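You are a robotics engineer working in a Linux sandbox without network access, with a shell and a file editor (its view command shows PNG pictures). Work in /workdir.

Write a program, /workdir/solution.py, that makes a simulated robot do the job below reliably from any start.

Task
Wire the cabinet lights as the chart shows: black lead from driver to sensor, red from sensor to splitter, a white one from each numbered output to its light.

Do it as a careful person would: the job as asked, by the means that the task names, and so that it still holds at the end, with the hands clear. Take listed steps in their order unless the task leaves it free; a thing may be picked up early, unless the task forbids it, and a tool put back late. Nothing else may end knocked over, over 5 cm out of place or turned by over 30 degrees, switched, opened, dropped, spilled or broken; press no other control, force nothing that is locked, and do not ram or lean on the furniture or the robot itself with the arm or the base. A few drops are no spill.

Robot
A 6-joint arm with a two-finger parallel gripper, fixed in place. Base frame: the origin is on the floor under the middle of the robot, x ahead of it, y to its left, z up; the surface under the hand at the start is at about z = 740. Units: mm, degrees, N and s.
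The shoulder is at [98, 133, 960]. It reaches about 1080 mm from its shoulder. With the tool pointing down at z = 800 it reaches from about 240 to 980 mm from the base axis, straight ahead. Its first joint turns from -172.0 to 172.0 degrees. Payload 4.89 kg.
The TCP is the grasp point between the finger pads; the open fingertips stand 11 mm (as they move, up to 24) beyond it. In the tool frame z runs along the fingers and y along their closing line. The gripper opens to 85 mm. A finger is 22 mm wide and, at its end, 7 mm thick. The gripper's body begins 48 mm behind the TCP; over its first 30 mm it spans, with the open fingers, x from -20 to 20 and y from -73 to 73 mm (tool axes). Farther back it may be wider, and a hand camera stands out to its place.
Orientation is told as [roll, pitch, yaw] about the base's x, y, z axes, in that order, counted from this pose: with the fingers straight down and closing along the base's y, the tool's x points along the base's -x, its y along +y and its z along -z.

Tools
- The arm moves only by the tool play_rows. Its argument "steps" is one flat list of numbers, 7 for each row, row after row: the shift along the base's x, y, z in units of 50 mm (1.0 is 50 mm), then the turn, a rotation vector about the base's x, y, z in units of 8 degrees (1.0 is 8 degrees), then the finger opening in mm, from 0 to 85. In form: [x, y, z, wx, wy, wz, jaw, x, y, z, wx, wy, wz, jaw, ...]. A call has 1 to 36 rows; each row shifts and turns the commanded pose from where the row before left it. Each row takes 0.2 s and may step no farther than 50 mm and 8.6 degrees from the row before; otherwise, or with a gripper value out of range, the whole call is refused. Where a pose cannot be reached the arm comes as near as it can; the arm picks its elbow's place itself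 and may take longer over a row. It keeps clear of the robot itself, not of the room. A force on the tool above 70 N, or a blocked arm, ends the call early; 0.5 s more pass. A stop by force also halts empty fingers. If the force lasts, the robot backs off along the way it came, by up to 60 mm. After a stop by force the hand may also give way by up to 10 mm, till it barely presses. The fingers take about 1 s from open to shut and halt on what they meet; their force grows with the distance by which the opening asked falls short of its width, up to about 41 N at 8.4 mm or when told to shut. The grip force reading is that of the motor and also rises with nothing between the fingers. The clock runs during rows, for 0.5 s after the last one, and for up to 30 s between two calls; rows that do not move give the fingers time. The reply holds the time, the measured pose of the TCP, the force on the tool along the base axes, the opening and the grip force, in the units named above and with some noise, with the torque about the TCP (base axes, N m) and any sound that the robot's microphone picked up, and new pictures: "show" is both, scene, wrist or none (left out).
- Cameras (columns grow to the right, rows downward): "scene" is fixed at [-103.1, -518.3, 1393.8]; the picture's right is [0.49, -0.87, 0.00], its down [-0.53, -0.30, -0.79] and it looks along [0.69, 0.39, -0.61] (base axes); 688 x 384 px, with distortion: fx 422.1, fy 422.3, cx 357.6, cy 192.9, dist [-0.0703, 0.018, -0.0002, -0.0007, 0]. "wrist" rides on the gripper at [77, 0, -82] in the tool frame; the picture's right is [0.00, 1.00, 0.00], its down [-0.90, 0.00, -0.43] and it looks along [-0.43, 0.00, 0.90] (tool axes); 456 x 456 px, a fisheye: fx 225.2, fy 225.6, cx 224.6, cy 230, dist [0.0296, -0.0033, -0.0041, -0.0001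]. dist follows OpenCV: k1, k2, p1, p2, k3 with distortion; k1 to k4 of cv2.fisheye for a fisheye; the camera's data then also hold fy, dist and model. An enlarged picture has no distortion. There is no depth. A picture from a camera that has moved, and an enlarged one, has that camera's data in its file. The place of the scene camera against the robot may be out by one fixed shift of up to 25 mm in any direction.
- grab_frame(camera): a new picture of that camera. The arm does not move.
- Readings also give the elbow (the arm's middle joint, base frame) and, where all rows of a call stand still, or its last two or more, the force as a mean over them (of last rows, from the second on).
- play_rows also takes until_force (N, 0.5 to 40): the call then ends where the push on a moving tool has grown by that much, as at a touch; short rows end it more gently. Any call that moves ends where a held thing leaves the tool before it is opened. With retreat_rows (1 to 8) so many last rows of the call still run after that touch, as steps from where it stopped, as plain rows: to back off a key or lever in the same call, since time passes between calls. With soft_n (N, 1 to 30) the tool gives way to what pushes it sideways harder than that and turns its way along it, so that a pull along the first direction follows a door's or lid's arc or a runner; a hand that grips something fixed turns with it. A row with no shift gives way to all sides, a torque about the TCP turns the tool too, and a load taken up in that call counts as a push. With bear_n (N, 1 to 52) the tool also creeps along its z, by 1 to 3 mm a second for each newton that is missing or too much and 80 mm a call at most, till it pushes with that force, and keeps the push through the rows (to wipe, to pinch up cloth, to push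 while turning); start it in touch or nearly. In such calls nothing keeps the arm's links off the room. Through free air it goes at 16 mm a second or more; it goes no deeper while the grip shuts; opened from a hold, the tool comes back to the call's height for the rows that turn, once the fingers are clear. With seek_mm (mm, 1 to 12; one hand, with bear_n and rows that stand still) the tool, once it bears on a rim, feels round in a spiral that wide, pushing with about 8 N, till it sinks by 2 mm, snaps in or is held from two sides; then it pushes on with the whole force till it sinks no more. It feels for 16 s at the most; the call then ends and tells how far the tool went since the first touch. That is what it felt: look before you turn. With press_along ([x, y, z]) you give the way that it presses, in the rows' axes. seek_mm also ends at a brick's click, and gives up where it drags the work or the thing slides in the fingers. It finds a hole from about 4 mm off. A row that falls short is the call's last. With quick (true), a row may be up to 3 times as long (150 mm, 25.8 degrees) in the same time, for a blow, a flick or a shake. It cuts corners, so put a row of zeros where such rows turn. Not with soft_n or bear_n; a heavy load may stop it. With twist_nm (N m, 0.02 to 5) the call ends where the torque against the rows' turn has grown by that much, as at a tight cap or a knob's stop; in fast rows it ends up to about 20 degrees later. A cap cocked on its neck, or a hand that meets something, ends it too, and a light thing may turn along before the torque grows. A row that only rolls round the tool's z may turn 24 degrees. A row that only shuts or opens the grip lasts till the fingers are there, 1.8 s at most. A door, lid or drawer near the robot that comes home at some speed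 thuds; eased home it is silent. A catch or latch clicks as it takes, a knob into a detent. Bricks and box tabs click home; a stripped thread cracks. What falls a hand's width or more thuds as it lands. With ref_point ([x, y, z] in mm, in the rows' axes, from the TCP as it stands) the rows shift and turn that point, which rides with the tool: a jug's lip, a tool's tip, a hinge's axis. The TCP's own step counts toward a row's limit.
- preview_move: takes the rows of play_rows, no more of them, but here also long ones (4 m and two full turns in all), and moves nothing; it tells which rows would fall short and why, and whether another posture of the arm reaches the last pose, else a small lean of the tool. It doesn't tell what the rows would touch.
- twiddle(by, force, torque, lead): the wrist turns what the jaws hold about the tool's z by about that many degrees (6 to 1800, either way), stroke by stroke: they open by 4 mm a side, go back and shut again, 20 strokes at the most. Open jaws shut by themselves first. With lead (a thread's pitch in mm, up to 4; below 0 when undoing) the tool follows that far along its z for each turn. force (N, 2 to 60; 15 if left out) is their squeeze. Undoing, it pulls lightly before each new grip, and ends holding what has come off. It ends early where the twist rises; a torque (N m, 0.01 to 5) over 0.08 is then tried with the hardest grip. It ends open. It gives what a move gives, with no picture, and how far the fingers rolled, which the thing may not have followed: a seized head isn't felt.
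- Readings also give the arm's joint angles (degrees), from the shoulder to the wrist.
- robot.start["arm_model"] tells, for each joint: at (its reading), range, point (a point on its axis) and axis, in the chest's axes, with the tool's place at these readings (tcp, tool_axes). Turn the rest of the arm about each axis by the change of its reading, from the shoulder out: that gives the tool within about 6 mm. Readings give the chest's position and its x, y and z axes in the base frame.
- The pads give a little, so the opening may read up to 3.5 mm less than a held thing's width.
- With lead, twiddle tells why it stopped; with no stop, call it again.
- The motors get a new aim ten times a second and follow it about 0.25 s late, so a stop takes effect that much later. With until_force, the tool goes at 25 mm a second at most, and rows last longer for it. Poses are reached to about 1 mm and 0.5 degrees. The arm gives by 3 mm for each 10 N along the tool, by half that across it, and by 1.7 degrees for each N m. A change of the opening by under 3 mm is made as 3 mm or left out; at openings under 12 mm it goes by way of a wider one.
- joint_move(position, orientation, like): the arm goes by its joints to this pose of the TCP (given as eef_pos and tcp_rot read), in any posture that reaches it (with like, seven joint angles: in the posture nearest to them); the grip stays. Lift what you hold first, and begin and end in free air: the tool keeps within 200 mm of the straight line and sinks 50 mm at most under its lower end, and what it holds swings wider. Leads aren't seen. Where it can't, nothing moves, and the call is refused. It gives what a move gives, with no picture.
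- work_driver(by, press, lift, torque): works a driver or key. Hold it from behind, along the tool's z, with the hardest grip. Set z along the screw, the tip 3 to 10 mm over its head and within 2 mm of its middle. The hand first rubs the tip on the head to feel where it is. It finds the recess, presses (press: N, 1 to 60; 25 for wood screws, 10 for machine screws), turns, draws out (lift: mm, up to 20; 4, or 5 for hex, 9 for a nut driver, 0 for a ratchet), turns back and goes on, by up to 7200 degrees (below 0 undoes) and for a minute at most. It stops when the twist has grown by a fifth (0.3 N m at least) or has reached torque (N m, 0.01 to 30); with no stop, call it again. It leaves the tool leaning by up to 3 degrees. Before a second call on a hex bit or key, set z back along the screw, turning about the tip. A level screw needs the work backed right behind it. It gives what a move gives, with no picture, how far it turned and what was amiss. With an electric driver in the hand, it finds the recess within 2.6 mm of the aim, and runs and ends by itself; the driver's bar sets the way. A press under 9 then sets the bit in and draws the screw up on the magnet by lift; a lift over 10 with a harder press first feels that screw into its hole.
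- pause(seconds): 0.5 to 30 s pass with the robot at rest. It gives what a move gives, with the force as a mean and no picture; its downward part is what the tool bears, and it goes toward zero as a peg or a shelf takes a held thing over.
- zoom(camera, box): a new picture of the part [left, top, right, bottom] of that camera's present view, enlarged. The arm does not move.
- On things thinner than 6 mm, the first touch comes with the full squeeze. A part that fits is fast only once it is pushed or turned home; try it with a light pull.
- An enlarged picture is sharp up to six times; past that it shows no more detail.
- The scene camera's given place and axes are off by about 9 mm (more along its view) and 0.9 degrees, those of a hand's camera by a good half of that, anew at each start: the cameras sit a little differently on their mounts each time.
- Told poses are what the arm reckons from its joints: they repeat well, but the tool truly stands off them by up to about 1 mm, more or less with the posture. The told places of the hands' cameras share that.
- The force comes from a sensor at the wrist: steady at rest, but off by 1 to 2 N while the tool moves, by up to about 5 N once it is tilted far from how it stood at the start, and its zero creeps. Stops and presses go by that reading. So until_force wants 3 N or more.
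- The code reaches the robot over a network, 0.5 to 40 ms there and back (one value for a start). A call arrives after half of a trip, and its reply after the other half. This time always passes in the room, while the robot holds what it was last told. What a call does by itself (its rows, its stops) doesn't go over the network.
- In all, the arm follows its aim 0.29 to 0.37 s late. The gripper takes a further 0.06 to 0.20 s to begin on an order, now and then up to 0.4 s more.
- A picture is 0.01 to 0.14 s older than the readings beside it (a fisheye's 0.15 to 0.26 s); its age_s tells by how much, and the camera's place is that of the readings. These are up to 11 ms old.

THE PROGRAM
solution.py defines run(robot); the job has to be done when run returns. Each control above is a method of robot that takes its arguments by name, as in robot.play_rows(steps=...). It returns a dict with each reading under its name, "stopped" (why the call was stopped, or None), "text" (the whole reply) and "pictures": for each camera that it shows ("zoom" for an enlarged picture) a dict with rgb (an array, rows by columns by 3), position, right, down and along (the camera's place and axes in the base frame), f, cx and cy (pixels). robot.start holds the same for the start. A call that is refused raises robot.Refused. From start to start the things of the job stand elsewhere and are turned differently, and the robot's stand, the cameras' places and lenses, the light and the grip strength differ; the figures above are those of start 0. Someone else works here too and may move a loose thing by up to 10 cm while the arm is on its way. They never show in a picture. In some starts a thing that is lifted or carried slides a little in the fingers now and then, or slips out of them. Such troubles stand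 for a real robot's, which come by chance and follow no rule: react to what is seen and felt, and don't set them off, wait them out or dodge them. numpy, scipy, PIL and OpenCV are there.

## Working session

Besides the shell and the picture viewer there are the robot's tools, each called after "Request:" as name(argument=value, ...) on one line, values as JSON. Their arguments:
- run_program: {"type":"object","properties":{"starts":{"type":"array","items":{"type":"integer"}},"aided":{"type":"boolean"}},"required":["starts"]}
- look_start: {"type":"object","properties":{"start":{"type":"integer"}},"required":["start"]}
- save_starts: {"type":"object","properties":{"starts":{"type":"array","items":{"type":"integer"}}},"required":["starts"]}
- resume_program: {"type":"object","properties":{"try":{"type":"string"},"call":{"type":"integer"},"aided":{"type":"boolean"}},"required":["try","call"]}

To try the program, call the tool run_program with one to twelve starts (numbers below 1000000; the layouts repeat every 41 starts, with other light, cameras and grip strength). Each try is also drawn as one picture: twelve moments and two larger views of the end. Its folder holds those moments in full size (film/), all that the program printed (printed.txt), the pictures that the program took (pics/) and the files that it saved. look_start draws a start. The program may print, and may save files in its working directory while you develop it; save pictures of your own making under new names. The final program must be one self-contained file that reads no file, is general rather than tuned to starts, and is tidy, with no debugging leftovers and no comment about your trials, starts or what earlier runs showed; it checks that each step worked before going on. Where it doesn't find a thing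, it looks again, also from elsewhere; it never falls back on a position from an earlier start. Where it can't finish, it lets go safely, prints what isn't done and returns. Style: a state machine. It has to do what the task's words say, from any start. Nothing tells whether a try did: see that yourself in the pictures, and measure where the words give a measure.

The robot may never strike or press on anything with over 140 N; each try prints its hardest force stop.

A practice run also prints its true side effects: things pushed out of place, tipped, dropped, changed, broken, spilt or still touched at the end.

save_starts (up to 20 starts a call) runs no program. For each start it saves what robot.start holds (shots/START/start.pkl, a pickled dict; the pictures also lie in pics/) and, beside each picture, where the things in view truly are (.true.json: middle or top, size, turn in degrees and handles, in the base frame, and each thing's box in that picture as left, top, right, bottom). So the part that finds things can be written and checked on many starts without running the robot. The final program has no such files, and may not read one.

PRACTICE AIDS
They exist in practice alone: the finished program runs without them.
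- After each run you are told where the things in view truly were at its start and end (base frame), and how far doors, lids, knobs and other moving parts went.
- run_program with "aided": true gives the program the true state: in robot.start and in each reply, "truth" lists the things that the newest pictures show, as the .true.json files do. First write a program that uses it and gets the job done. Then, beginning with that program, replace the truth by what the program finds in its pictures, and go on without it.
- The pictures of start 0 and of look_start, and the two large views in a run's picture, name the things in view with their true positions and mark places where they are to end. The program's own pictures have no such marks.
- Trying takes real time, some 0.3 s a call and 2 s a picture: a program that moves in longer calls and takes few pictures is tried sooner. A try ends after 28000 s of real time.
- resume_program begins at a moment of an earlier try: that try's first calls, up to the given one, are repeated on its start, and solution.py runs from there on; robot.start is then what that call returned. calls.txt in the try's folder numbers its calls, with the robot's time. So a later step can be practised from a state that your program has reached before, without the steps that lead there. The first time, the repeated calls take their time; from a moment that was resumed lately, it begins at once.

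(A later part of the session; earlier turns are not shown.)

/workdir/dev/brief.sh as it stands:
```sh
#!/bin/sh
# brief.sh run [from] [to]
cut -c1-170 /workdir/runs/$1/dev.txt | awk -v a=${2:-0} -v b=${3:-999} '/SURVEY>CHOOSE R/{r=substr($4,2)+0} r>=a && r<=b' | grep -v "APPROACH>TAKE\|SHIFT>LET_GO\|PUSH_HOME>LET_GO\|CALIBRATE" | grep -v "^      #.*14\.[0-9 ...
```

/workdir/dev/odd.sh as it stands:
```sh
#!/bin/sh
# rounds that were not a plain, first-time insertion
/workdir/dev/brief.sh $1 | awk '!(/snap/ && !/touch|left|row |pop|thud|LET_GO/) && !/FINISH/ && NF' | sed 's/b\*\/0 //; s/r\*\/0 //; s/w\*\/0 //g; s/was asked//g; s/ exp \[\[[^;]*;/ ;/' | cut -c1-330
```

```bash
cd /workdir; for n in 115 117; do echo "=== $n"; dev/brief.sh 021_start$n | sed 's/b\*\/0 //; s/r\*\/0 //; s/was asked//g' | cut -c1-300; done
```

```text
=== 115

#22 25s R1 b0.82/122 r0.95/127 w0.90/125 w0.79/120 w0.68/114 w0.81/121 ; driver out | flanks b [-55. -34.] h174 c1.2 j20 g1.5 a-2,0 (0, -10, 0) way [-40, -80, 60] exp [[0, -50], [135, -58]] ; TAKE>CARRY w14.4 z29.0 ; #38 [ -0.2 -15.1 59.4] [ 5.2 -18.9 1.9] 14.4 snap 
#48 67s R2 b0.77/168 r0.95/178 w0.90/175 w0.79/169 w0.68/164 w0.81/171 ; SHIFT | flanks w [ 726. -113.] h-4 c0.3 j26 g2.0 a0,0 way 56 21 0 exp [[246, -88], [777, -92]] ; TAKE>SHIFT w14.0 z26.3
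#64 99s R3 b0.83/172 r0.95/178 w0.89/175 w0.67/163 w0.79/169 w0.77/168 ; sensor in | flanks b [188. -67.] h26 c0.4 j26 g2.0 a-2,0 way [178, -66, 58] [80, -65, 58] ; TAKE>CARRY w14.0 z26.2 ; #80 [ 79.5 -14.5 56.1] [ 1. -11.9 2.4] 14.0 snap 
#90 139s R4 r0.95/178 w0.89/174 w0.68/164 w0.78/169 w0.77/168 ; sensor out | flanks r [313. -57.] h-178 c0.4 j26 g2.0 a-2,0 way [120, -80, 60] exp [[120, -50], [369, -52]] ; TAKE>CARRY w14.0 z26.8 ; #105 [119.6 -15.6 56.9] [ -1.2 -13.8 2.6] 14.0 snap 
#115 183s R5 r0.95/177 w0.90/175 w0.79/169 w0.68/164 w0.77/168 ; splitter in | flanks r [338. -75.] h22 c0.9 j26 g5.5 a-2,0 way [328, -74, 58] [200, -65, 58] ; TAKE>CARRY w14.0 z28.9 ; #131 [199.7 -14.2 59.2] [ -1.5 -12.1 -0.2] 14.0 snap 
#141 224s R6 w0.90/175 w0.67/164 w0.79/169 w0.77/168 ; SHIFT | ends w [452. -8.] h6 c3.3 j36 g9.0 a0,-6 (90, 0, -12) way -10 -59 0 exp [[442, -68], [-47, -68]] ; APPROACH>SURVEY [452. -8.5] h6
#148 233s R7 w0.89/174 w0.79/169 w0.34/147 w0.77/168 ; SHIFT | flanks w [-80. -72.] h-175 c0.3 j26 g2.0 a0,0 way -65 -113 0 exp [[341, -22], [-138, -184]] ; TAKE>SHIFT w14.0 z26.7
#164 268s R8 w0.77/169 w0.89/175 w0.94/173 w0.77/168 ; light 4 | flanks w [376. -22.] h12 c2.0 j20 g1.0 a-2,0 (0, 18, -12) way [785, -120, 60] exp [[705, -50], [274, -45]] ; TAKE>CARRY w15.2 z30.7 ; #179 [704. -19.7 62.2] [ 1.9 -13.9 3.6] 14.4 snap 
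#189 322s R9 w0.77/6 w0.91/175 w0.78/169 w0.89/6 ; light 3 | flanks w [795. -92.] h-1 c0.4 j26 g2.0 a-2,0 way [700, -120, 60] exp [[620, -50], [326, -103]] ; TAKE>CARRY w14.0 z25.9 ; #204 [619.5 -14.9 55.8] [ 0.9 -16.7 1.3] 14.0 snap 
#214 365s R10 w0.78/169 w0.79/169 w0.91/28 w0.94/28 ; light 2 | flanks w [ 603. -237.] h-15 c0.4 j26 g2.0 a-2,0 way [615, -120, 130] exp [[535, -50], [284, -196]] ; TAKE>CARRY w14.0 z25.4 ; #229 [534.4 -14.5 55.5] [ -1.2 -11.9 2.4] 14.0 snap 
#239 411s R11 w0.78/93 w0.91/46 w0.94/46 w0.95/120 ; light 1 | flanks w [ 556. -115.] h9 c2.1 j26 g5.5 a-2,0 way [490, -80, 130] exp [[450, -50], [153, -184]] ; TAKE>CARRY w14.8 z28.8 ; #246 [510.5 -89.8 121.2] [ 4.6 1.1 -1.1] 14.8 7: touch  ; #247 [502.7 -83.9 112.1] [ 6.4 1. -1.6] 14.8 4: touch  ;
#256 454s R12 w0.79/157 w0.96/3 w0.78/3 w0.96/178 ; SHIFT | cable w [ 473. -100.] h39 c1.0 j14 g0.0 a0,0 way 45 -78 0 exp [[536, -157], [81, -193]] ; #260 [471.3 -98. 24.4] [-0.1 -0.6 0.6] 14.4 13: touch  ; TAKE>SHIFT w2.0 z24.5 ; #264 [ 516.7 -175.6 27.6] [0.6 0.2 1.5] 2.0 4: touch 
#272 487s R13 w0.80/25 w0.96/1 w0.78/1 w0.95/110 ; light 1 | flanks w [ 546. -151.] h32 c2.1 j26 g5.5 a-2,0 way [490, -80, 60] exp [[450, -50], [138, -200]] ; TAKE>CARRY w14.0 z28.3 ; #287 [449.3 -14.5 59.3] [ 1.6 -14.3 3.6] 14.0 snap 
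#297 528s R14 w0.78/6 w0.97/6 w0.96/176 w0.93/138 ; CHOOSE>SURVEY
#302 534s R15 w0.78/87 w0.95/87 w0.97/169 w0.96/178 ; SHIFT | flanks w [213. -97.] h159 c2.5 j26 g2.0 a-12,0 way 46 -39 0 exp [[259, -135], [704, -22]] ; TAKE>SHIFT w14.0 z26.4
#318 565s R16 w0.95/77 w0.95/77 w0.96/174 w0.96/176 ; output 4 | flanks w [ 257. -135.] h165 c0.5 j26 g2.0 a-2,0 way [267, -133, 58] [361, -115, 58] ; TAKE>CARRY w14.0 z25.5 ; #334 [360.7 -14.4 55.8] [ -1.2 -13.4 1.2] 14.0 snap 
#344 606s R17 w*/0 w0.97/163 w0.96/178 w0.93/177 ; output 3 | flanks w [273. -93.] h144 c0.4 j26 g2.0 a-2,0 way [273, -115, 58] [325, -115, 58] ; TAKE>CARRY w14.0 z25.7 ; #360 [324.6 -14.1 56. ] [ 2.9 -15.7 4.1] 14.0 snap 
#370 645s R18 w*/0 w*/0 w0.95/177 w0.93/176 ; output 2 | flanks w [ 107. -148.] h174 c0.4 j26 g2.0 a-2,0 way [119, -155, 58] [289, -158, 58] ; TAKE>CARRY w14.0 z26.4 ; #386 [288.8 -15.8 56.7] [ 2.5 -16.4 4.2] 14.0 snap 
#396 692s R19 w*/0 w*/0 w*/0 w0.92/176 ; output 1 | flanks w [ 84. -209.] h159 c0.4 j26 g2.0 a-2,0 way [84, -209, 58] [253, -159, 58] ; TAKE>CARRY w14.0 z27.0 ; #412 [252.6 -15.7 57.1] [ 1.9 -16.8 1.2] 14.0 snap 
#422 737s R20 w*/0 w*/0 w*/0 w*/0 ; CHOOSE>FINISH ;END seated 12 rounds 20
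=== 117

#22 26s R1 b0.67/114 r0.93/127 w0.94/127 w0.60/65 w0.85/123 w0.77/17 ; SHIFT | ends b [ 40. -11.] h174 c3.2 j36 g9.0 a0,6 (90, 0, 12) way -10 -59 0 exp [[30, -70], [244, -29]] ; #26 [ 38.4 -21.7 30.5] [ 1.1 -1.1 0.4] 36.5 13: touch  ; TAKE>SHIFT w25.9 z32.1
#38 64s R2 b0.83/171 r0.92/176 w0.61/139 w0.94/177 w0.78/126 w0.85/173 ; driver out | flanks b [ 29. -67.] h176 c0.4 j26 g2.0 a-2,0 way [-40, -80, 60] exp [[0, -50], [195, -54]] ; TAKE>CARRY w14.1 z26.3 ; #52 [ 0. -15.8 56.2] [-0.5 -8.3 1.8] 14.1 snap 
#62 102s R3 b0.83/172 r0.93/177 w0.61/56 w0.95/177 w0.85/92 w0.77/67 ; sensor in | flanks b [183. -69.] h30 c0.6 j20 g2.0 a-2,0 way [173, -68, 58] [80, -65, 58] ; TAKE>CARRY w14.1 z25.2 ; #79 [ 79.6 -13.2 55.4] [ 1.2 -19.8 3.5] 14.1 snap 
#89 144s R4 r0.93/177 w0.60/120 w0.95/177 w0.85/164 w0.77/46 ; sensor out | flanks r [393. -32.] h178 c1.3 j26 g1.0 a-2,0 (0, -18, 0) way [120, -120, 60] exp [[120, -50], [342, -52]] ; TAKE>CARRY w15.2 z30.7 ; #99 [118.9 -39.6 64.8] [ 0.5 -0.3 0.4] 15.2  ; #100 [119.6 -29.8 62.9] [ 0.4 -0.4 -0.2] 15
#113 192s R5 r0.94/177 w0.94/99 w0.59/60 w0.86/144 w0.85/97 ; splitter in | flanks r [334. -92.] h15 c2.1 j26 g5.5 a-2,0 way [325, -90, 58] [200, -65, 58] ; TAKE>CARRY w14.1 z30.5 ; #130 [199.4 -12.8 60.7] [ -0.8 -17.5 3.9] 14.1 snap 
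#140 235s R6 w0.94/97 w0.61/137 w0.85/166 w0.77/168 ; light 4 | flanks w [642. -91.] h11 c1.7 j26 g1.0 a-2,0 (0, -18, -12) way [585, -80, 200] exp [[705, -50], [276, -118]] ; TAKE>CARRY w15.7 z31.5 ; #151 [689.3 -44.9 58.8] [-0.2 0.5 0.2] 15.2  ; #152 [688.5 -35.8 57.6] [ 0.2 0.4 -0. ] 15.2  ; #153 
#167 291s R7 w0.94/171 w0.61/155 w0.76/69 w0.95/128 ; light 3 | flanks w [448. -82.] h14 c0.4 j26 g2.0 a-2,0 way [500, -80, 200] exp [[620, -50], [180, -102]] ; TAKE>CARRY w14.1 z25.5 ; #184 [613.8 -12.8 55. ] [ -2.2 -19.3 4.6] 14.1 snap 
#194 344s R8 w0.59/141 w0.82/21 w0.95/58 w0.00/8 ; light 1 | flanks w [ 557. -261.] h-31 c0.8 j26 g2.0 a-2,0 (0, 0, -12) way [370, -80, 60] exp [[450, -50], [109, -214]] ; APPROACH>SURVEY [ 556.9 -260.7] h-31
#201 360s R9 w0.00/12 w0.81/76 w0.95/44 w0.53/86 ; SHIFT | cable w [ 498. -231.] h-26 c1.0 j14 g0.0 a0,0 way 10 59 0 exp [[542, -223], [79, -223]] ; #205 [ 498.7 -230.2 24.2] [-0.4 0.3 1.4] 14.4 13: touch  ; TAKE>SHIFT w2.9 z24.2
#217 395s R10 w0.84/90 w0.81/31 w0.95/31 w0.00/7 ; light 1 | flanks w [ 566. -209.] h-34 c0.8 j26 g2.0 a-2,0 (0, 0, -12) way [490, -80, 60] exp [[450, -50], [134, -207]] ; TAKE>CARRY w14.1 z26.7
#248 455s R11 w0.84/140 w0.75/62 w0.95/62 w0.61/63 ; light 1 | flanks w [479. -58.] h78 c0.4 j26 g2.0 a-2,0 way [490, -80, 60] exp [[450, -50], [81, -241]] ; TAKE>CARRY w14.1 z26.7 ; #264 [449.4 -14.2 57.2] [ 0.2 -20. 4. ] 14.1 snap 
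#274 495s R12 w0.74/89 w0.95/77 w0.59/131 w0.87/167 ; SHIFT | cable w [ 299. -158.] h-5 c1.0 j14 g0.0 a0,0 way -169 -62 0 exp [[576, -119], [175, -189]] ; #278 [ 299.2 -157.5 24.3] [ 0.2 -0.3 1.4] 14.4 13: touch  ; TAKE>SHIFT w2.9 z24.3
#290 534s R13 w0.82/47 w0.95/90 w0.61/161 w0.82/53 ; SHIFT | cable w [ 95. -218.] h6 c1.0 j14 g0.0 a0,0 way -169 62 0 exp [[398, -161], [-85, -161]] ; #294 [ 95.2 -216.6 24.3] [0.2 0.8 0.6] 14.1 13: touch  ; TAKE>SHIFT w2.9 z24.3
#306 572s R14 w0.76/15 w0.82/29 w0.71/6 w0.89/119 ; SHIFT | flanks w [ 412. -124.] h12 c4.0 j26 g1.0 a-12,0 (0, -18, -15) way 46 -39 0 exp [[458, -163], [-65, -155]] ; TAKE>SHIFT w14.4 z31.7
#322 606s R15 w0.84/22 w0.95/126 w0.55/104 w0.95/175 ; light 2 | flanks w [ 461. -165.] h14 c1.3 j26 g5.5 a-8,0 way [535, -80, 60] exp [[535, -50], [76, -164]] ; TAKE>CARRY w14.4 z30.1 ; #345 [535.2 -84.6 37.3] [0.1 0.6 1.4] 14.1 8: touch 
#353 663s R16 w0.75/116 w0.82/15 w0.54/75 w0.95/75 ; light 2 | flanks w [541. -85.] h84 c2.1 j26 g2.0 a-2,0 way [535, -80, 200] exp [[535, -50], [200, -155]] ; TAKE>CARRY w14.1 z26.5 ; #368 [534.3 -13.2 56.6] [ -1.6 -12.8 2.2] 14.1 snap 
#378 711s R17 w0.81/27 w0.54/37 w0.95/37 w0.96/40 ; output 4 | flanks w [ 341. -137.] h165 c0.4 j26 g2.0 a-2,0 way [341, -137, 58] [361, -115, 58] ; TAKE>CARRY w14.1 z27.3 ; #394 [360.6 -13.1 57.1] [-1.6 -9.9 0. ] 14.1 snap 
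#404 752s R18 w*/0 w0.49/2 w0.96/2 w0.96/23 ; CHOOSE>SURVEY
#409 759s R19 w*/0 w0.95/14 w0.63/9 w0.95/9 ; output 3 | flanks w [ 141. -161.] h174 c0.4 j26 g2.0 a-2,0 way [151, -159, 58] [325, -159, 58] ; TAKE>CARRY w14.1 z25.9 ; #425 [324.8 -15. 56.2] [ -1.2 -16.8 3.6] 14.1 snap 
#435 806s R20 w*/0 w*/0 w0.50/13 w0.95/13 ; SHIFT | cable w [ 388. -128.] h-166 c2.0 j14 g0.0 a0,0 (0, 0, 15) way 100 -84 0 exp [[269, -121], [535, -19]] ; #439 [ 381.4 -130. 26.4] [-0. 0.7 1.1] 14.1 13: touch  ; TAKE>SHIFT w1.9 z26.7 ; #443 [ 482.3 -211.7 28.4] [0.5 0.3 1.4] 1.9 4: touch 
#451 841s R21 w*/0 w*/0 w0.93/47 w0.95/47 ; output 2 | flanks w [ 187. -209.] h172 c0.4 j26 g2.0 a-2,0 way [187, -209, 58] [289, -157, 58] ; TAKE>CARRY w14.1 z25.5 ; #467 [288.4 -14.8 55.8] [ 0.7 -13.1 0.4] 14.1 snap 
#477 884s R22 w*/0 w*/0 w*/0 w0.94/61 ; output 1 | flanks w [ 260. -152.] h159 c0.4 j26 g2.0 a-2,0 way [260, -152, 58] [253, -115, 58] ; TAKE>CARRY w14.1 z26.1 ; #493 [252.4 -14.9 56.3] [ -1.5 -13.2 2.7] 14.1 snap 
#503 923s R23 w*/0 w*/0 w*/0 w*/0 ; #507 [ -0.6 -16.7 55.9] [-0.6 -1.4 1.8] 14.1 10: touch  ; #515 [ 79.6 -16.2 56. ] [-0.3 -0.4 2. ] 14.1 10: touch  ; #523 [119.5 -16.1 55.4] [ 0.2 -0.6 3.1] 14.1 10: touch  ; #531 [199.4 -16.2 55.8] [-0.1 -1.8 3.3] 14.1 10: touch  ; #539 [252.6 -15.8 57.8] [-0.7 -2
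#604 1156s R24 w*/0 w*/0 w*/0 w*/0 ; CHOOSE>FINISH ;END seated 12 rounds 24
```

```bash
cd /workdir; cat src/e_hand.py; cat dev/lib.py dev/v3.py dev/t2.py
```

```text
# ---------------------------------------------------------------- the arm and its camera

class Hand:
    """Moves the tool and takes pictures, all in the rail frame."""

    def __init__(self, robot):
        self.robot = robot
        self.reading = robot.start
        self.rail = Frame()
        self.mount = np.zeros(6)
        self.jaw = 85.0
        self.heard = ""             # the sounds of the last move
        self.popped = False         # whether a plug has been heard to come out
        self.lens = View.of(robot.start["pictures"]["wrist"])
        position, axes = np.array(self.reading["eef_pos"], float), self._told_attitude() @ TOOL_DOWN
        self.lens = replace(self.lens, position=(self.lens.position - position) @ axes, axes=self.lens.axes @ axes)
        self._aim_at_reading()

    def _told_attitude(self):
        return Rotation.from_euler("xyz", self.reading["tcp_rot"], degrees=True).as_matrix()

    def _aim_at_reading(self):
        self._aim = np.array(self.reading["eef_pos"], float)
        self._aim_angles = Rotation.from_matrix(self._told_attitude()).as_euler("ZXY", degrees=True)
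        joints = self.reading["joint angles"]
        wound = joints[0] - joints[-1]
        self._aim_angles[0] = wound + wrap(self._aim_angles[0] - wound)

    @property
    def position(self):
        return self.rail.from_base(self.reading["eef_pos"])

    @property
    def axes(self):
        return self.rail.axes.T @ self._told_attitude() @ TOOL_DOWN

    @property
    def aim(self):
        return self.rail.from_base(self._aim)

    @property
    def angles(self):
        return self._aim_angles - [self.rail.heading, 0.0, 0.0]

    @property
    def force(self):
        return np.array(self.reading.get("mean force", self.reading["wrist_force"])) @ self.rail.axes

    @property
    def width(self):
        return self.reading["width"]

    def posture(self, positions, angles):
        """The room to spare (mm) and the last joint's angle, for the tool at these positions.

        The room ends where the arm is stretched out, folded up or against the mast on its stand.
        """
        along = self.rail.axes @ tool_axes(angles)[:, 2]
        wrist = self.rail.to_base(positions) - 242.0 * along - ARM_ROOT
        radius = np.maximum(np.hypot(wrist[..., 0], wrist[..., 1]), 135.0)
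        swing = np.degrees(np.arctan2(wrist[..., 1], wrist[..., 0]) - np.arcsin(134.0 / radius))
        ahead, side = unit(swing), unit(swing + 90)
        link = np.cross(along, side)
        arm = wrist - 134.0 * side - 100.0 * link / np.linalg.norm(link, axis=-1, keepdims=True)
        span = np.linalg.norm(arm, axis=-1)
        bend = np.arccos(np.clip((425.0 ** 2 + span ** 2 - 392.0 ** 2) / (850.0 * span), -1, 1))
        elbow = 425.0 * np.cos(np.arctan2(arm[..., 2], np.sum(arm * ahead, axis=-1)) + bend)
        to_mast = np.hypot(np.maximum(elbow - ahead @ MAST + 5.0, 0), side @ MAST - 7.0)
        spare = np.min([803.0 - span, span - 200.0, 2.0 * (to_mast - 157.0)], axis=0)
        return spare, wrap(swing - self.rail.heading - angles[0])

    def reaches(self, positions, angles):
        spare, twist = self.posture(positions, angles)
        return bool(np.all(spare > 0) and np.all(abs(twist) < 163.0))

    def move(self, position=None, angles=None, jaw=None, step=40.0, turn=7.5, rest=0, **limits):
        """Go straight to a pose, `step` mm a row; tell whether the move ran to its end."""
        self.jaw = self.jaw if jaw is None else float(jaw)
        goal = self._aim if position is None else self.rail.to_base(position)
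        goal_angles = self._aim_angles
        if angles is not None:
            twist = self.posture(self.rail.from_base(goal), angles)[1]
            wound = np.degrees(np.arctan2(goal[1], goal[0] - 60.0)) - 10.0 - twist
            goal_angles = np.array([wound + wrap(angles[0] + self.rail.heading - wound), *angles[1:]])
        shift, change = goal - self._aim, goal_angles - self._aim_angles
        count = int(max(1, np.ceil(np.linalg.norm(shift) / step), np.ceil(np.linalg.norm(change) / turn)))
        stages = Rotation.from_euler("ZXY", np.linspace(self._aim_angles, goal_angles, count + 1), degrees=True)
        turns = (stages[1:] * stages[:-1].inv()).as_rotvec(degrees=True)
        rows = [[*shift / count / 50.0, *w / 8.0, self.jaw] for w in turns] + [[0.0] * 6 + [self.jaw]] * rest
        self.heard = ""
        for first in range(0, len(rows), 36):
            self.reading = self.robot.play_rows(steps=np.ravel(rows[first:first + 36]).tolist(), **limits)
            self.heard += str(self.reading.get("heard", ""))
            self.popped |= "pop" in self.heard
            if self.reading["stopped"] or "out of reach" in self.reading["text"]:
                self._aim_at_reading()
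                return False
        self._aim, self._aim_angles = goal, goal_angles
        return True

    def settle(self, position=None, angles=None, **options):
        """Move in free air and come to rest; later moves count from where the tool is measured."""
        arrived = self.move(position, angles, rest=2, **options)
        self._aim_at_reading()
        return arrived

    def camera(self):
        """The hand camera as it stands now, in the rail frame."""
        lens = self.lens.seated(self.mount)
        return replace(lens, position=self.position + self.axes @ lens.position, axes=lens.axes @ self.axes.T)

    def corrected(self, view):
        return view.seated(self.mount).within(self.rail)

    def wide(self):
        return View.of(self.robot.grab_frame(camera="wrist")["pictures"]["wrist"])

    def zoom(self, points):
        """An enlarged picture, as told, that takes in these points."""
        camera, lens = self.camera(), self.lens
        q = (np.reshape(points, (-1, 3)) - camera.position) @ camera.axes.T
        flat = q[:, :2] / np.maximum(q[:, 2:], 0.3 * np.linalg.norm(q, axis=1, keepdims=True))
        window = np.r_[flat.min(axis=0), flat.max(axis=0)]

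        def spanned(box):
            corners = (np.array(list(itertools.product(box[0::2], box[1::2]))) - lens.centre) / lens.focal
            bent = np.linalg.norm(corners, axis=1, keepdims=True) + 1e-9
            corners = corners / bent * np.tan(np.minimum(bent / (1 + lens.dist[0] * bent ** 2), 1.4))
            return np.r_[corners.min(axis=0), corners.max(axis=0)]

        size = np.array(lens.rgb.shape[1::-1], float)
        pixels = camera.project(np.reshape(points, (-1, 3)))
        box = least_squares(lambda b: spanned(b) - window, np.r_[pixels.min(axis=0), pixels.max(axis=0)]).x
        middle = np.clip((box[:2] + box[2:]) / 2, 14, size - 14)
        half = np.maximum(abs(box[2:] - box[:2]) / 2, 12)
        box = np.clip(np.r_[middle - half, middle + half], 0, np.r_[size, size])
        return View.of(self.robot.zoom(camera="wrist", box=box.tolist())["pictures"]["zoom"])

    def look_from(self, eye, heading=FACING, pitch=0.0):
        """Bring the camera to this point."""
        angles = (heading, 0.0, pitch)
        return self.settle(eye - tool_axes(angles) @ self.lens.seated(self.mount).position, angles)


import sys,pickle,glob,json,time
for f in sorted(glob.glob('/workdir/src/[a-g]_*.py')): exec(compile(open(f).read(),f,'exec'))
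def load(d):
    L=pickle.load(open(d+'/log.pkl','rb')); L['rail']=Frame(**L['rail']); L['sight']=[(View(**v),p) for v,p in L['sight']]
    L['tiles']=[View(**t) for t in L['tiles']]; L['wide']=View(**L['wide']); return L
def tile(ims,n):
    h=max(i.shape[0] for i in ims); w=max(i.shape[1] for i in ims)
    G=np.zeros((h*((len(ims)+n-1)//n),w*n,3),np.uint8)
    for k,i in enumerate(ims): G[k//n*h:k//n*h+i.shape[0],k%n*w:k%n*w+i.shape[1]]=i if i.ndim==3 else i[...,None]
    return G
def save(name,im): cv2.imwrite('/workdir/dev/'+name,im[...,::-1] if im.ndim==3 else im)
def surveys(d): return {e['n']:e for e in pickle.load(open('/workdir/runs/%s/log.pkl'%d,'rb')) if e['kind']=='survey'}
def top_of(e): return top_view([View(**v) for v in e['views']],(-250.0,TABLE_EDGE-6),(910.0,6.0),0.5)
class _R: pass
def job_at(d,n):
    import geo
    e=surveys(d)[n]; r=_R(); r.start=geo.start(int(d.split('start')[1])%41); j=Job(r); j.hand.rail=Frame(**e['rail']); j.seated={s:object() for s in e['seated']}
    top=top_of(e); j.bench=Bench(j.hand,top,[p for c in COLOURS for p in j.read_leads(top,c)],[]); return j,top
import sys
exec(open('/workdir/dev/lib.py').read())
ims=[]
for a in sys.argv[1:]:
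    d,ns=a.split(':')
    for n in ns.split(','):
        im=cv2.imread('/workdir/runs/%s/top%02d.jpg'%(d,int(n)))[:400,100:1350,::-1].copy(); cv2.putText(im,d.split('_')[1]+' R'+n,(5,60),0,0.8,(255,0,0),2)
        ims.append(cv2.resize(im,None,fx=0.72,fy=0.72,interpolation=cv2.INTER_AREA))
save('v.png',tile(ims,2))
exec(open('/workdir/dev/lib.py').read())
ims=[]
for a in sys.argv[1:]:
  d,ns=a.split(':')
  for n in map(int,ns.split(',')):
    t0=time.time(); j,top=job_at(d,n); t1=time.time(); st=j.choose(); t2=time.time()
    views=[View(**v) for v in surveys(d)[n]['views']]
    g=level_grid(np.arange(-170,850,1.15),np.arange(30,-290,-1.15),0.0); best=np.full(g.shape[:2],-1e9); out=np.zeros(g.shape,np.uint8)
    for t in views:
        im,m=t.sample(g); k=m>best; out[k]=im[k]; best[k]=m[k]
    px=lambda P:((np.asarray(P)[...,:2]-[-170,30])/[1.15,-1.15]).round().astype(np.int32)
    cols=[(0,200,255),(0,255,0),(255,0,255),(0,0,255),(255,255,0),(0,128,128)]
    for k,p in enumerate(j.bench.firsts): cv2.polylines(out,[px(j.bench.lines[p][0])],False,cols[k%6],1)
    s='%s R%d %s'%(d[4:],n,st.name)
    if st is State.APPROACH:
        h=j.hold; s+=' %s c%.1f g%.1f %s'%(j.socket,h.cost,h.gap,h.tilt if any(h.tilt) else '')
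        way=np.vstack([h.point,j.way,[SOCKET_X[j.socket],-50,0]]) if j.socket else np.array([h.point,h.point+j.way])
        cv2.polylines(out,[px(way)],False,(255,0,0),2); cv2.circle(out,tuple(px(h.point).tolist()),6,(255,0,0),2)
        if j.socket: s+=' z%d'%j.way[0][2]
        if j.outcome[1] is not None: cv2.polylines(out,[px(j.outcome[1])],False,(0,0,0),1); cv2.circle(out,tuple(px(j.outcome[1][-3]).tolist()),5,(0,0,0),1)
    cv2.putText(out,s,(5,270),0,0.55,(255,255,255),2); ims.append(out)
    print(s,'| %.1f %.1f'%(t1-t0,t2-t1),' '.join('%s%.2f/%.0f'%(p.colour[0],min(p.score,p.mate.score),min(p.margin,999)) for p in j.bench.firsts if not(p.socket and p.mate.socket)))
save('v.png',tile(ims,2))
```

```bash
cd /workdir; python dev/v3.py 021_start115:8,9,10,11,12,13,14,15,16,20
```

```text
(no output)
```

View /workdir/dev/v.png

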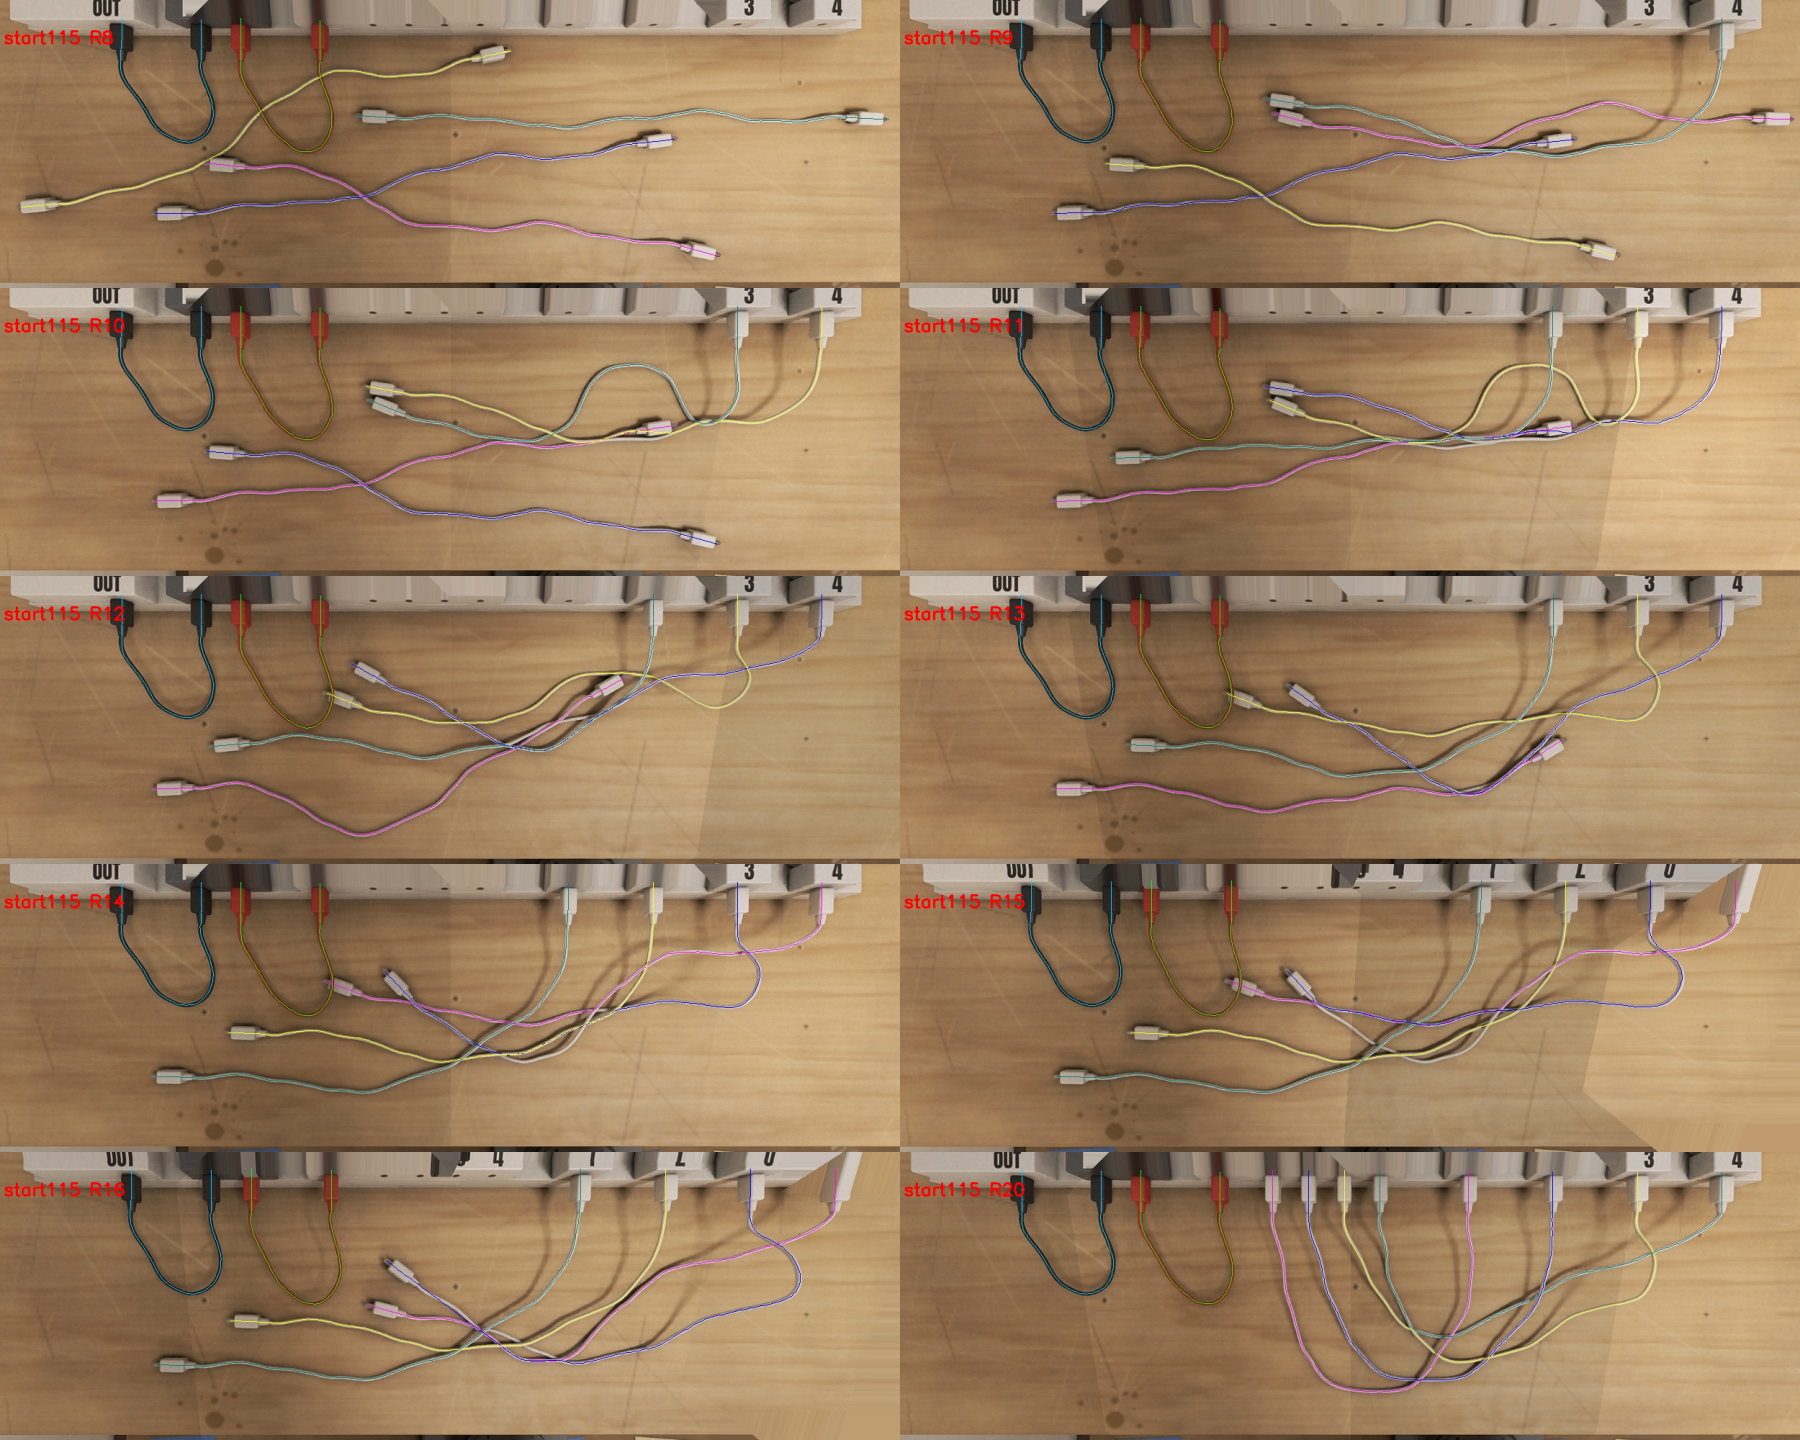

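```bash
cd /workdir; python dev/v3.py 021_start117:12,13,14,15,16,17,18,19,20,23
```

```text
(no output)
```

View /workdir/dev/v.png

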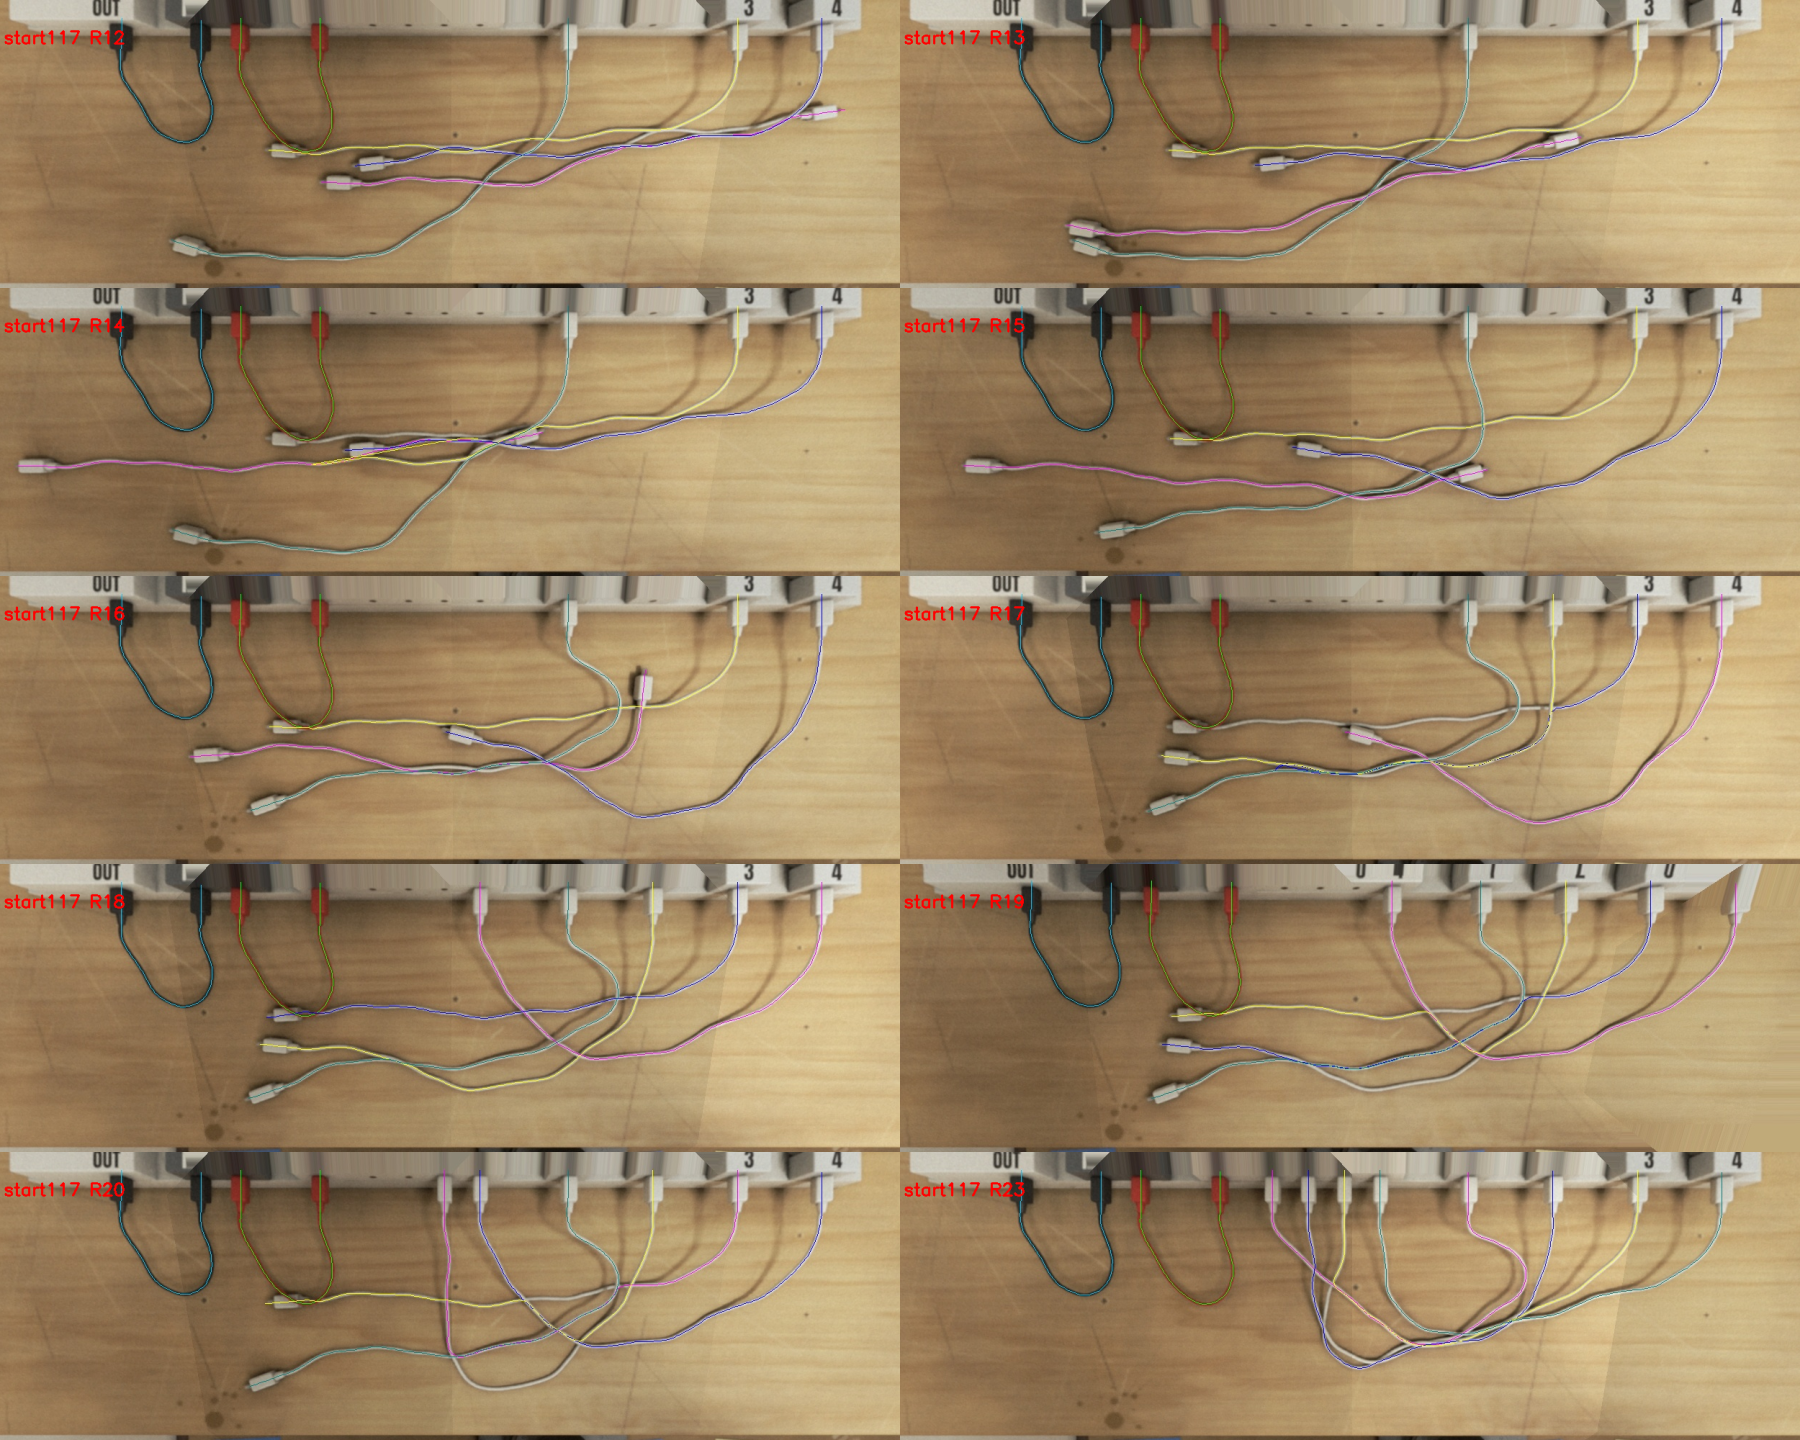

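```bash
cd /workdir; for n in 137 121; do echo "=== $n"; dev/odd.sh 021_start$n | cut -c1-330; done; python dev/v3.py 021_start137:12,13,14,15,16,17,18,19,22,23
```

```text
=== 137
#126 222s R5 w0.56/158 w0.87/72 w0.82/171 w0.82/171 ; SHIFT | cable w [275. -93.] h14 c1.0 j14 g0.0 a0,0 way 138 -116 0 ; #130 [274.4 -93.3 24.5] [-0.7 0.2 1. ] 14.3 13: touch  ; TAKE>SHIFT w2.9 z24.6
#206 378s R8 w0.57/121 w0.81/121 w0.96/155 w0.96/177 ; SHIFT | ends w [606. -10.] h-8 c3.2 j36 g9.0 a0,-6 (90, 0, -12) way -10 -59 0 ; APPROACH>SURVEY [606. -9.8] h-8
#213 388s R9 w0.29/116 w0.81/116 w0.95/178 w0.95/177 ; SHIFT | cable w [420. -67.] h89 c1.0 j14 g0.0 a0,0 way -169 -62 0 ; #217 [420. -66.3 24.3] [-0.3 0.1 0.6] 13.5 13: touch  ; TAKE>SHIFT w2.9 z24.4 ; #221 [ 251.3 -129.8 38.4] [0.6 0.6 0.4] 2.9 2: touch  ; #225 [344. -58.9 291.6] [ 0.1 -0.1 0.1] 60.1 thud 
#357 641s R15 w0.79/169 ; SHIFT | cable w [ 286. -246.] h120 c1.0 j14 g0.0 a0,0 way 180 0 0 ; #361 [ 286.7 -245.7 24.3] [0.2 0.8 0.8] 14.3 13: touch  ; TAKE>SHIFT w2.9 z24.3
#373 675s R16 w0.92/89 ; CHOOSE>SURVEY
#378 680s R17 w0.79/62 ; CHOOSE>SURVEY
#383 686s R18 w0.76/46 ; CHOOSE>SURVEY
#388 692s R19 w0.92/60 ; CHOOSE>SURVEY
#393 698s R20 w0.78/48 ; CHOOSE>SURVEY
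#398 703s R21 w0.75/38 ; CHOOSE>SURVEY
#403 710s R22 w0.92/56 ; CHOOSE>SURVEY
=== 121
#74 129s R3 r0.63/163 w0.84/172 w0.64/162 w0.85/99 w0.91/99 ; sensor out | flanks r [290. -76.] h-180 c2.1 j26 g5.5 a-2,0 way [270, -110, 290] ; TAKE>CARRY w14.0 z30.6 ; #82 [119.9 -66.4 80.4] [0.2 0.3 0. ] 14.0 thud  ; #89 [119.9 -14.6 60.3] [ 1.4 -11.5 -0. ] 14.0 snap 
#203 391s R8 w0.70/143 w0.80/11 w0.86/13 w0.97/13 ; SHIFT | flanks w [ 50. -250.] h-180 c0.3 j26 g2.0 a0,0 way -169 62 0 ; TAKE>SHIFT w14.0 z25.6
#244 479s R10 w0.74/21 w0.92/36 w0.97/36 w0.95/166 ; output 4 | flanks w [ 340. -156.] h150 c2.1 j26 g5.5 a-2,0 way [340, -156, 58] [361, -115, 58] ; TAKE>CARRY w14.0 z29.0 ; #258 [360.8 -22.8 60.2] [ 3.3 -13.5 6.8] 14.0 snap  ; #281 [360.3 -78.7 58.9] [0.3 0.6 0. ] 14.0 pop 
#290 554s R11 w0.86/49 w0.81/1 w0.97/1 w0.96/163 ; #294 [ -0.3 -16.5 56.9] [ 1.1 -1.7 1.8] 14.0 10: touch  ; #302 [ 79.7 -15.7 57.4] [ 2. -2.2 2.8] 14.0 11: touch  ; #310 [119.7 -16.4 55.6] [ 0.7 -2.6 2.3] 14.0 11: touch  ; #318 [200. -16.3 55.8] [ 1.6 -2.7 1.6] 14.0 9: touch  ; #326 [701.6 -16.6 55.8] [ 1.6 -2.8 3.6] 14.0 10: t
#359 715s R12 w0.87/133 w0.81/1 w0.96/1 w0.96/164 ; SHIFT | flanks w [359. -73.] h92 c2.3 j26 g5.5 a6,0 way -16 -89 0 ; TAKE>SHIFT w14.3 z29.4
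#427 841s R15 w0.85/114 w0.96/159 ; SHIFT | flanks w [218. -94.] h-151 c3.5 j26 g1.0 a-12,0 (0, -18, 0) way 33 -12 0 ; TAKE>SHIFT w14.0 z31.6
#469 920s R17 w0.96/89 ; SHIFT | flanks w [ 5. -181.] h-154 c0.3 j26 g2.0 a0,0 way 35 0 0 ; TAKE>SHIFT w14.0 z26.6
#485 954s R18 w0.90/78 ; SHIFT | flanks w [ 37. -184.] h-134 c0.3 j26 g2.0 a0,0 way 33 12 0 ; TAKE>SHIFT w14.0 z26.8
#501 989s R19 w0.86/73 ; SHIFT | flanks w [ 68. -174.] h-116 c0.3 j26 g2.0 a0,0 way 33 12 0 ; TAKE>SHIFT w14.0 z26.4
#517 1024s R20 w0.90/144 ; SHIFT | flanks w [ 100. -163.] h-100 c0.3 j26 g2.0 a0,0 way 18 30 0 ; TAKE>SHIFT w14.0 z26.4
#533 1061s R21 w0.96/159 ; CHOOSE>SURVEY
#538 1068s R22 w0.96/160 ; CHOOSE>SURVEY
#543 1074s R23 w0.92/159 ; CHOOSE>SURVEY
#548 1081s R24 w0.95/158 ; CHOOSE>SURVEY
#553 1087s R25 w0.96/160 ; CHOOSE>SURVEY
#558 1095s R26 w0.92/79 ; SHIFT | flanks w [ 116. -135.] h-88 c0.3 j26 g2.0 a0,0 way -33 -12 0 ; TAKE>SHIFT w14.0 z27.0
#574 1131s R27 w0.83/136 ; SHIFT | flanks w [ 82. -150.] h-101 c0.5 j26 g2.0 a-6,0 way 27 22 0 ; TAKE>SHIFT w14.0 z25.2
#590 1168s R28 w0.92/152 ; CHOOSE>SURVEY
#595 1175s R29 w0.95/157 ; CHOOSE>SURVEY
```

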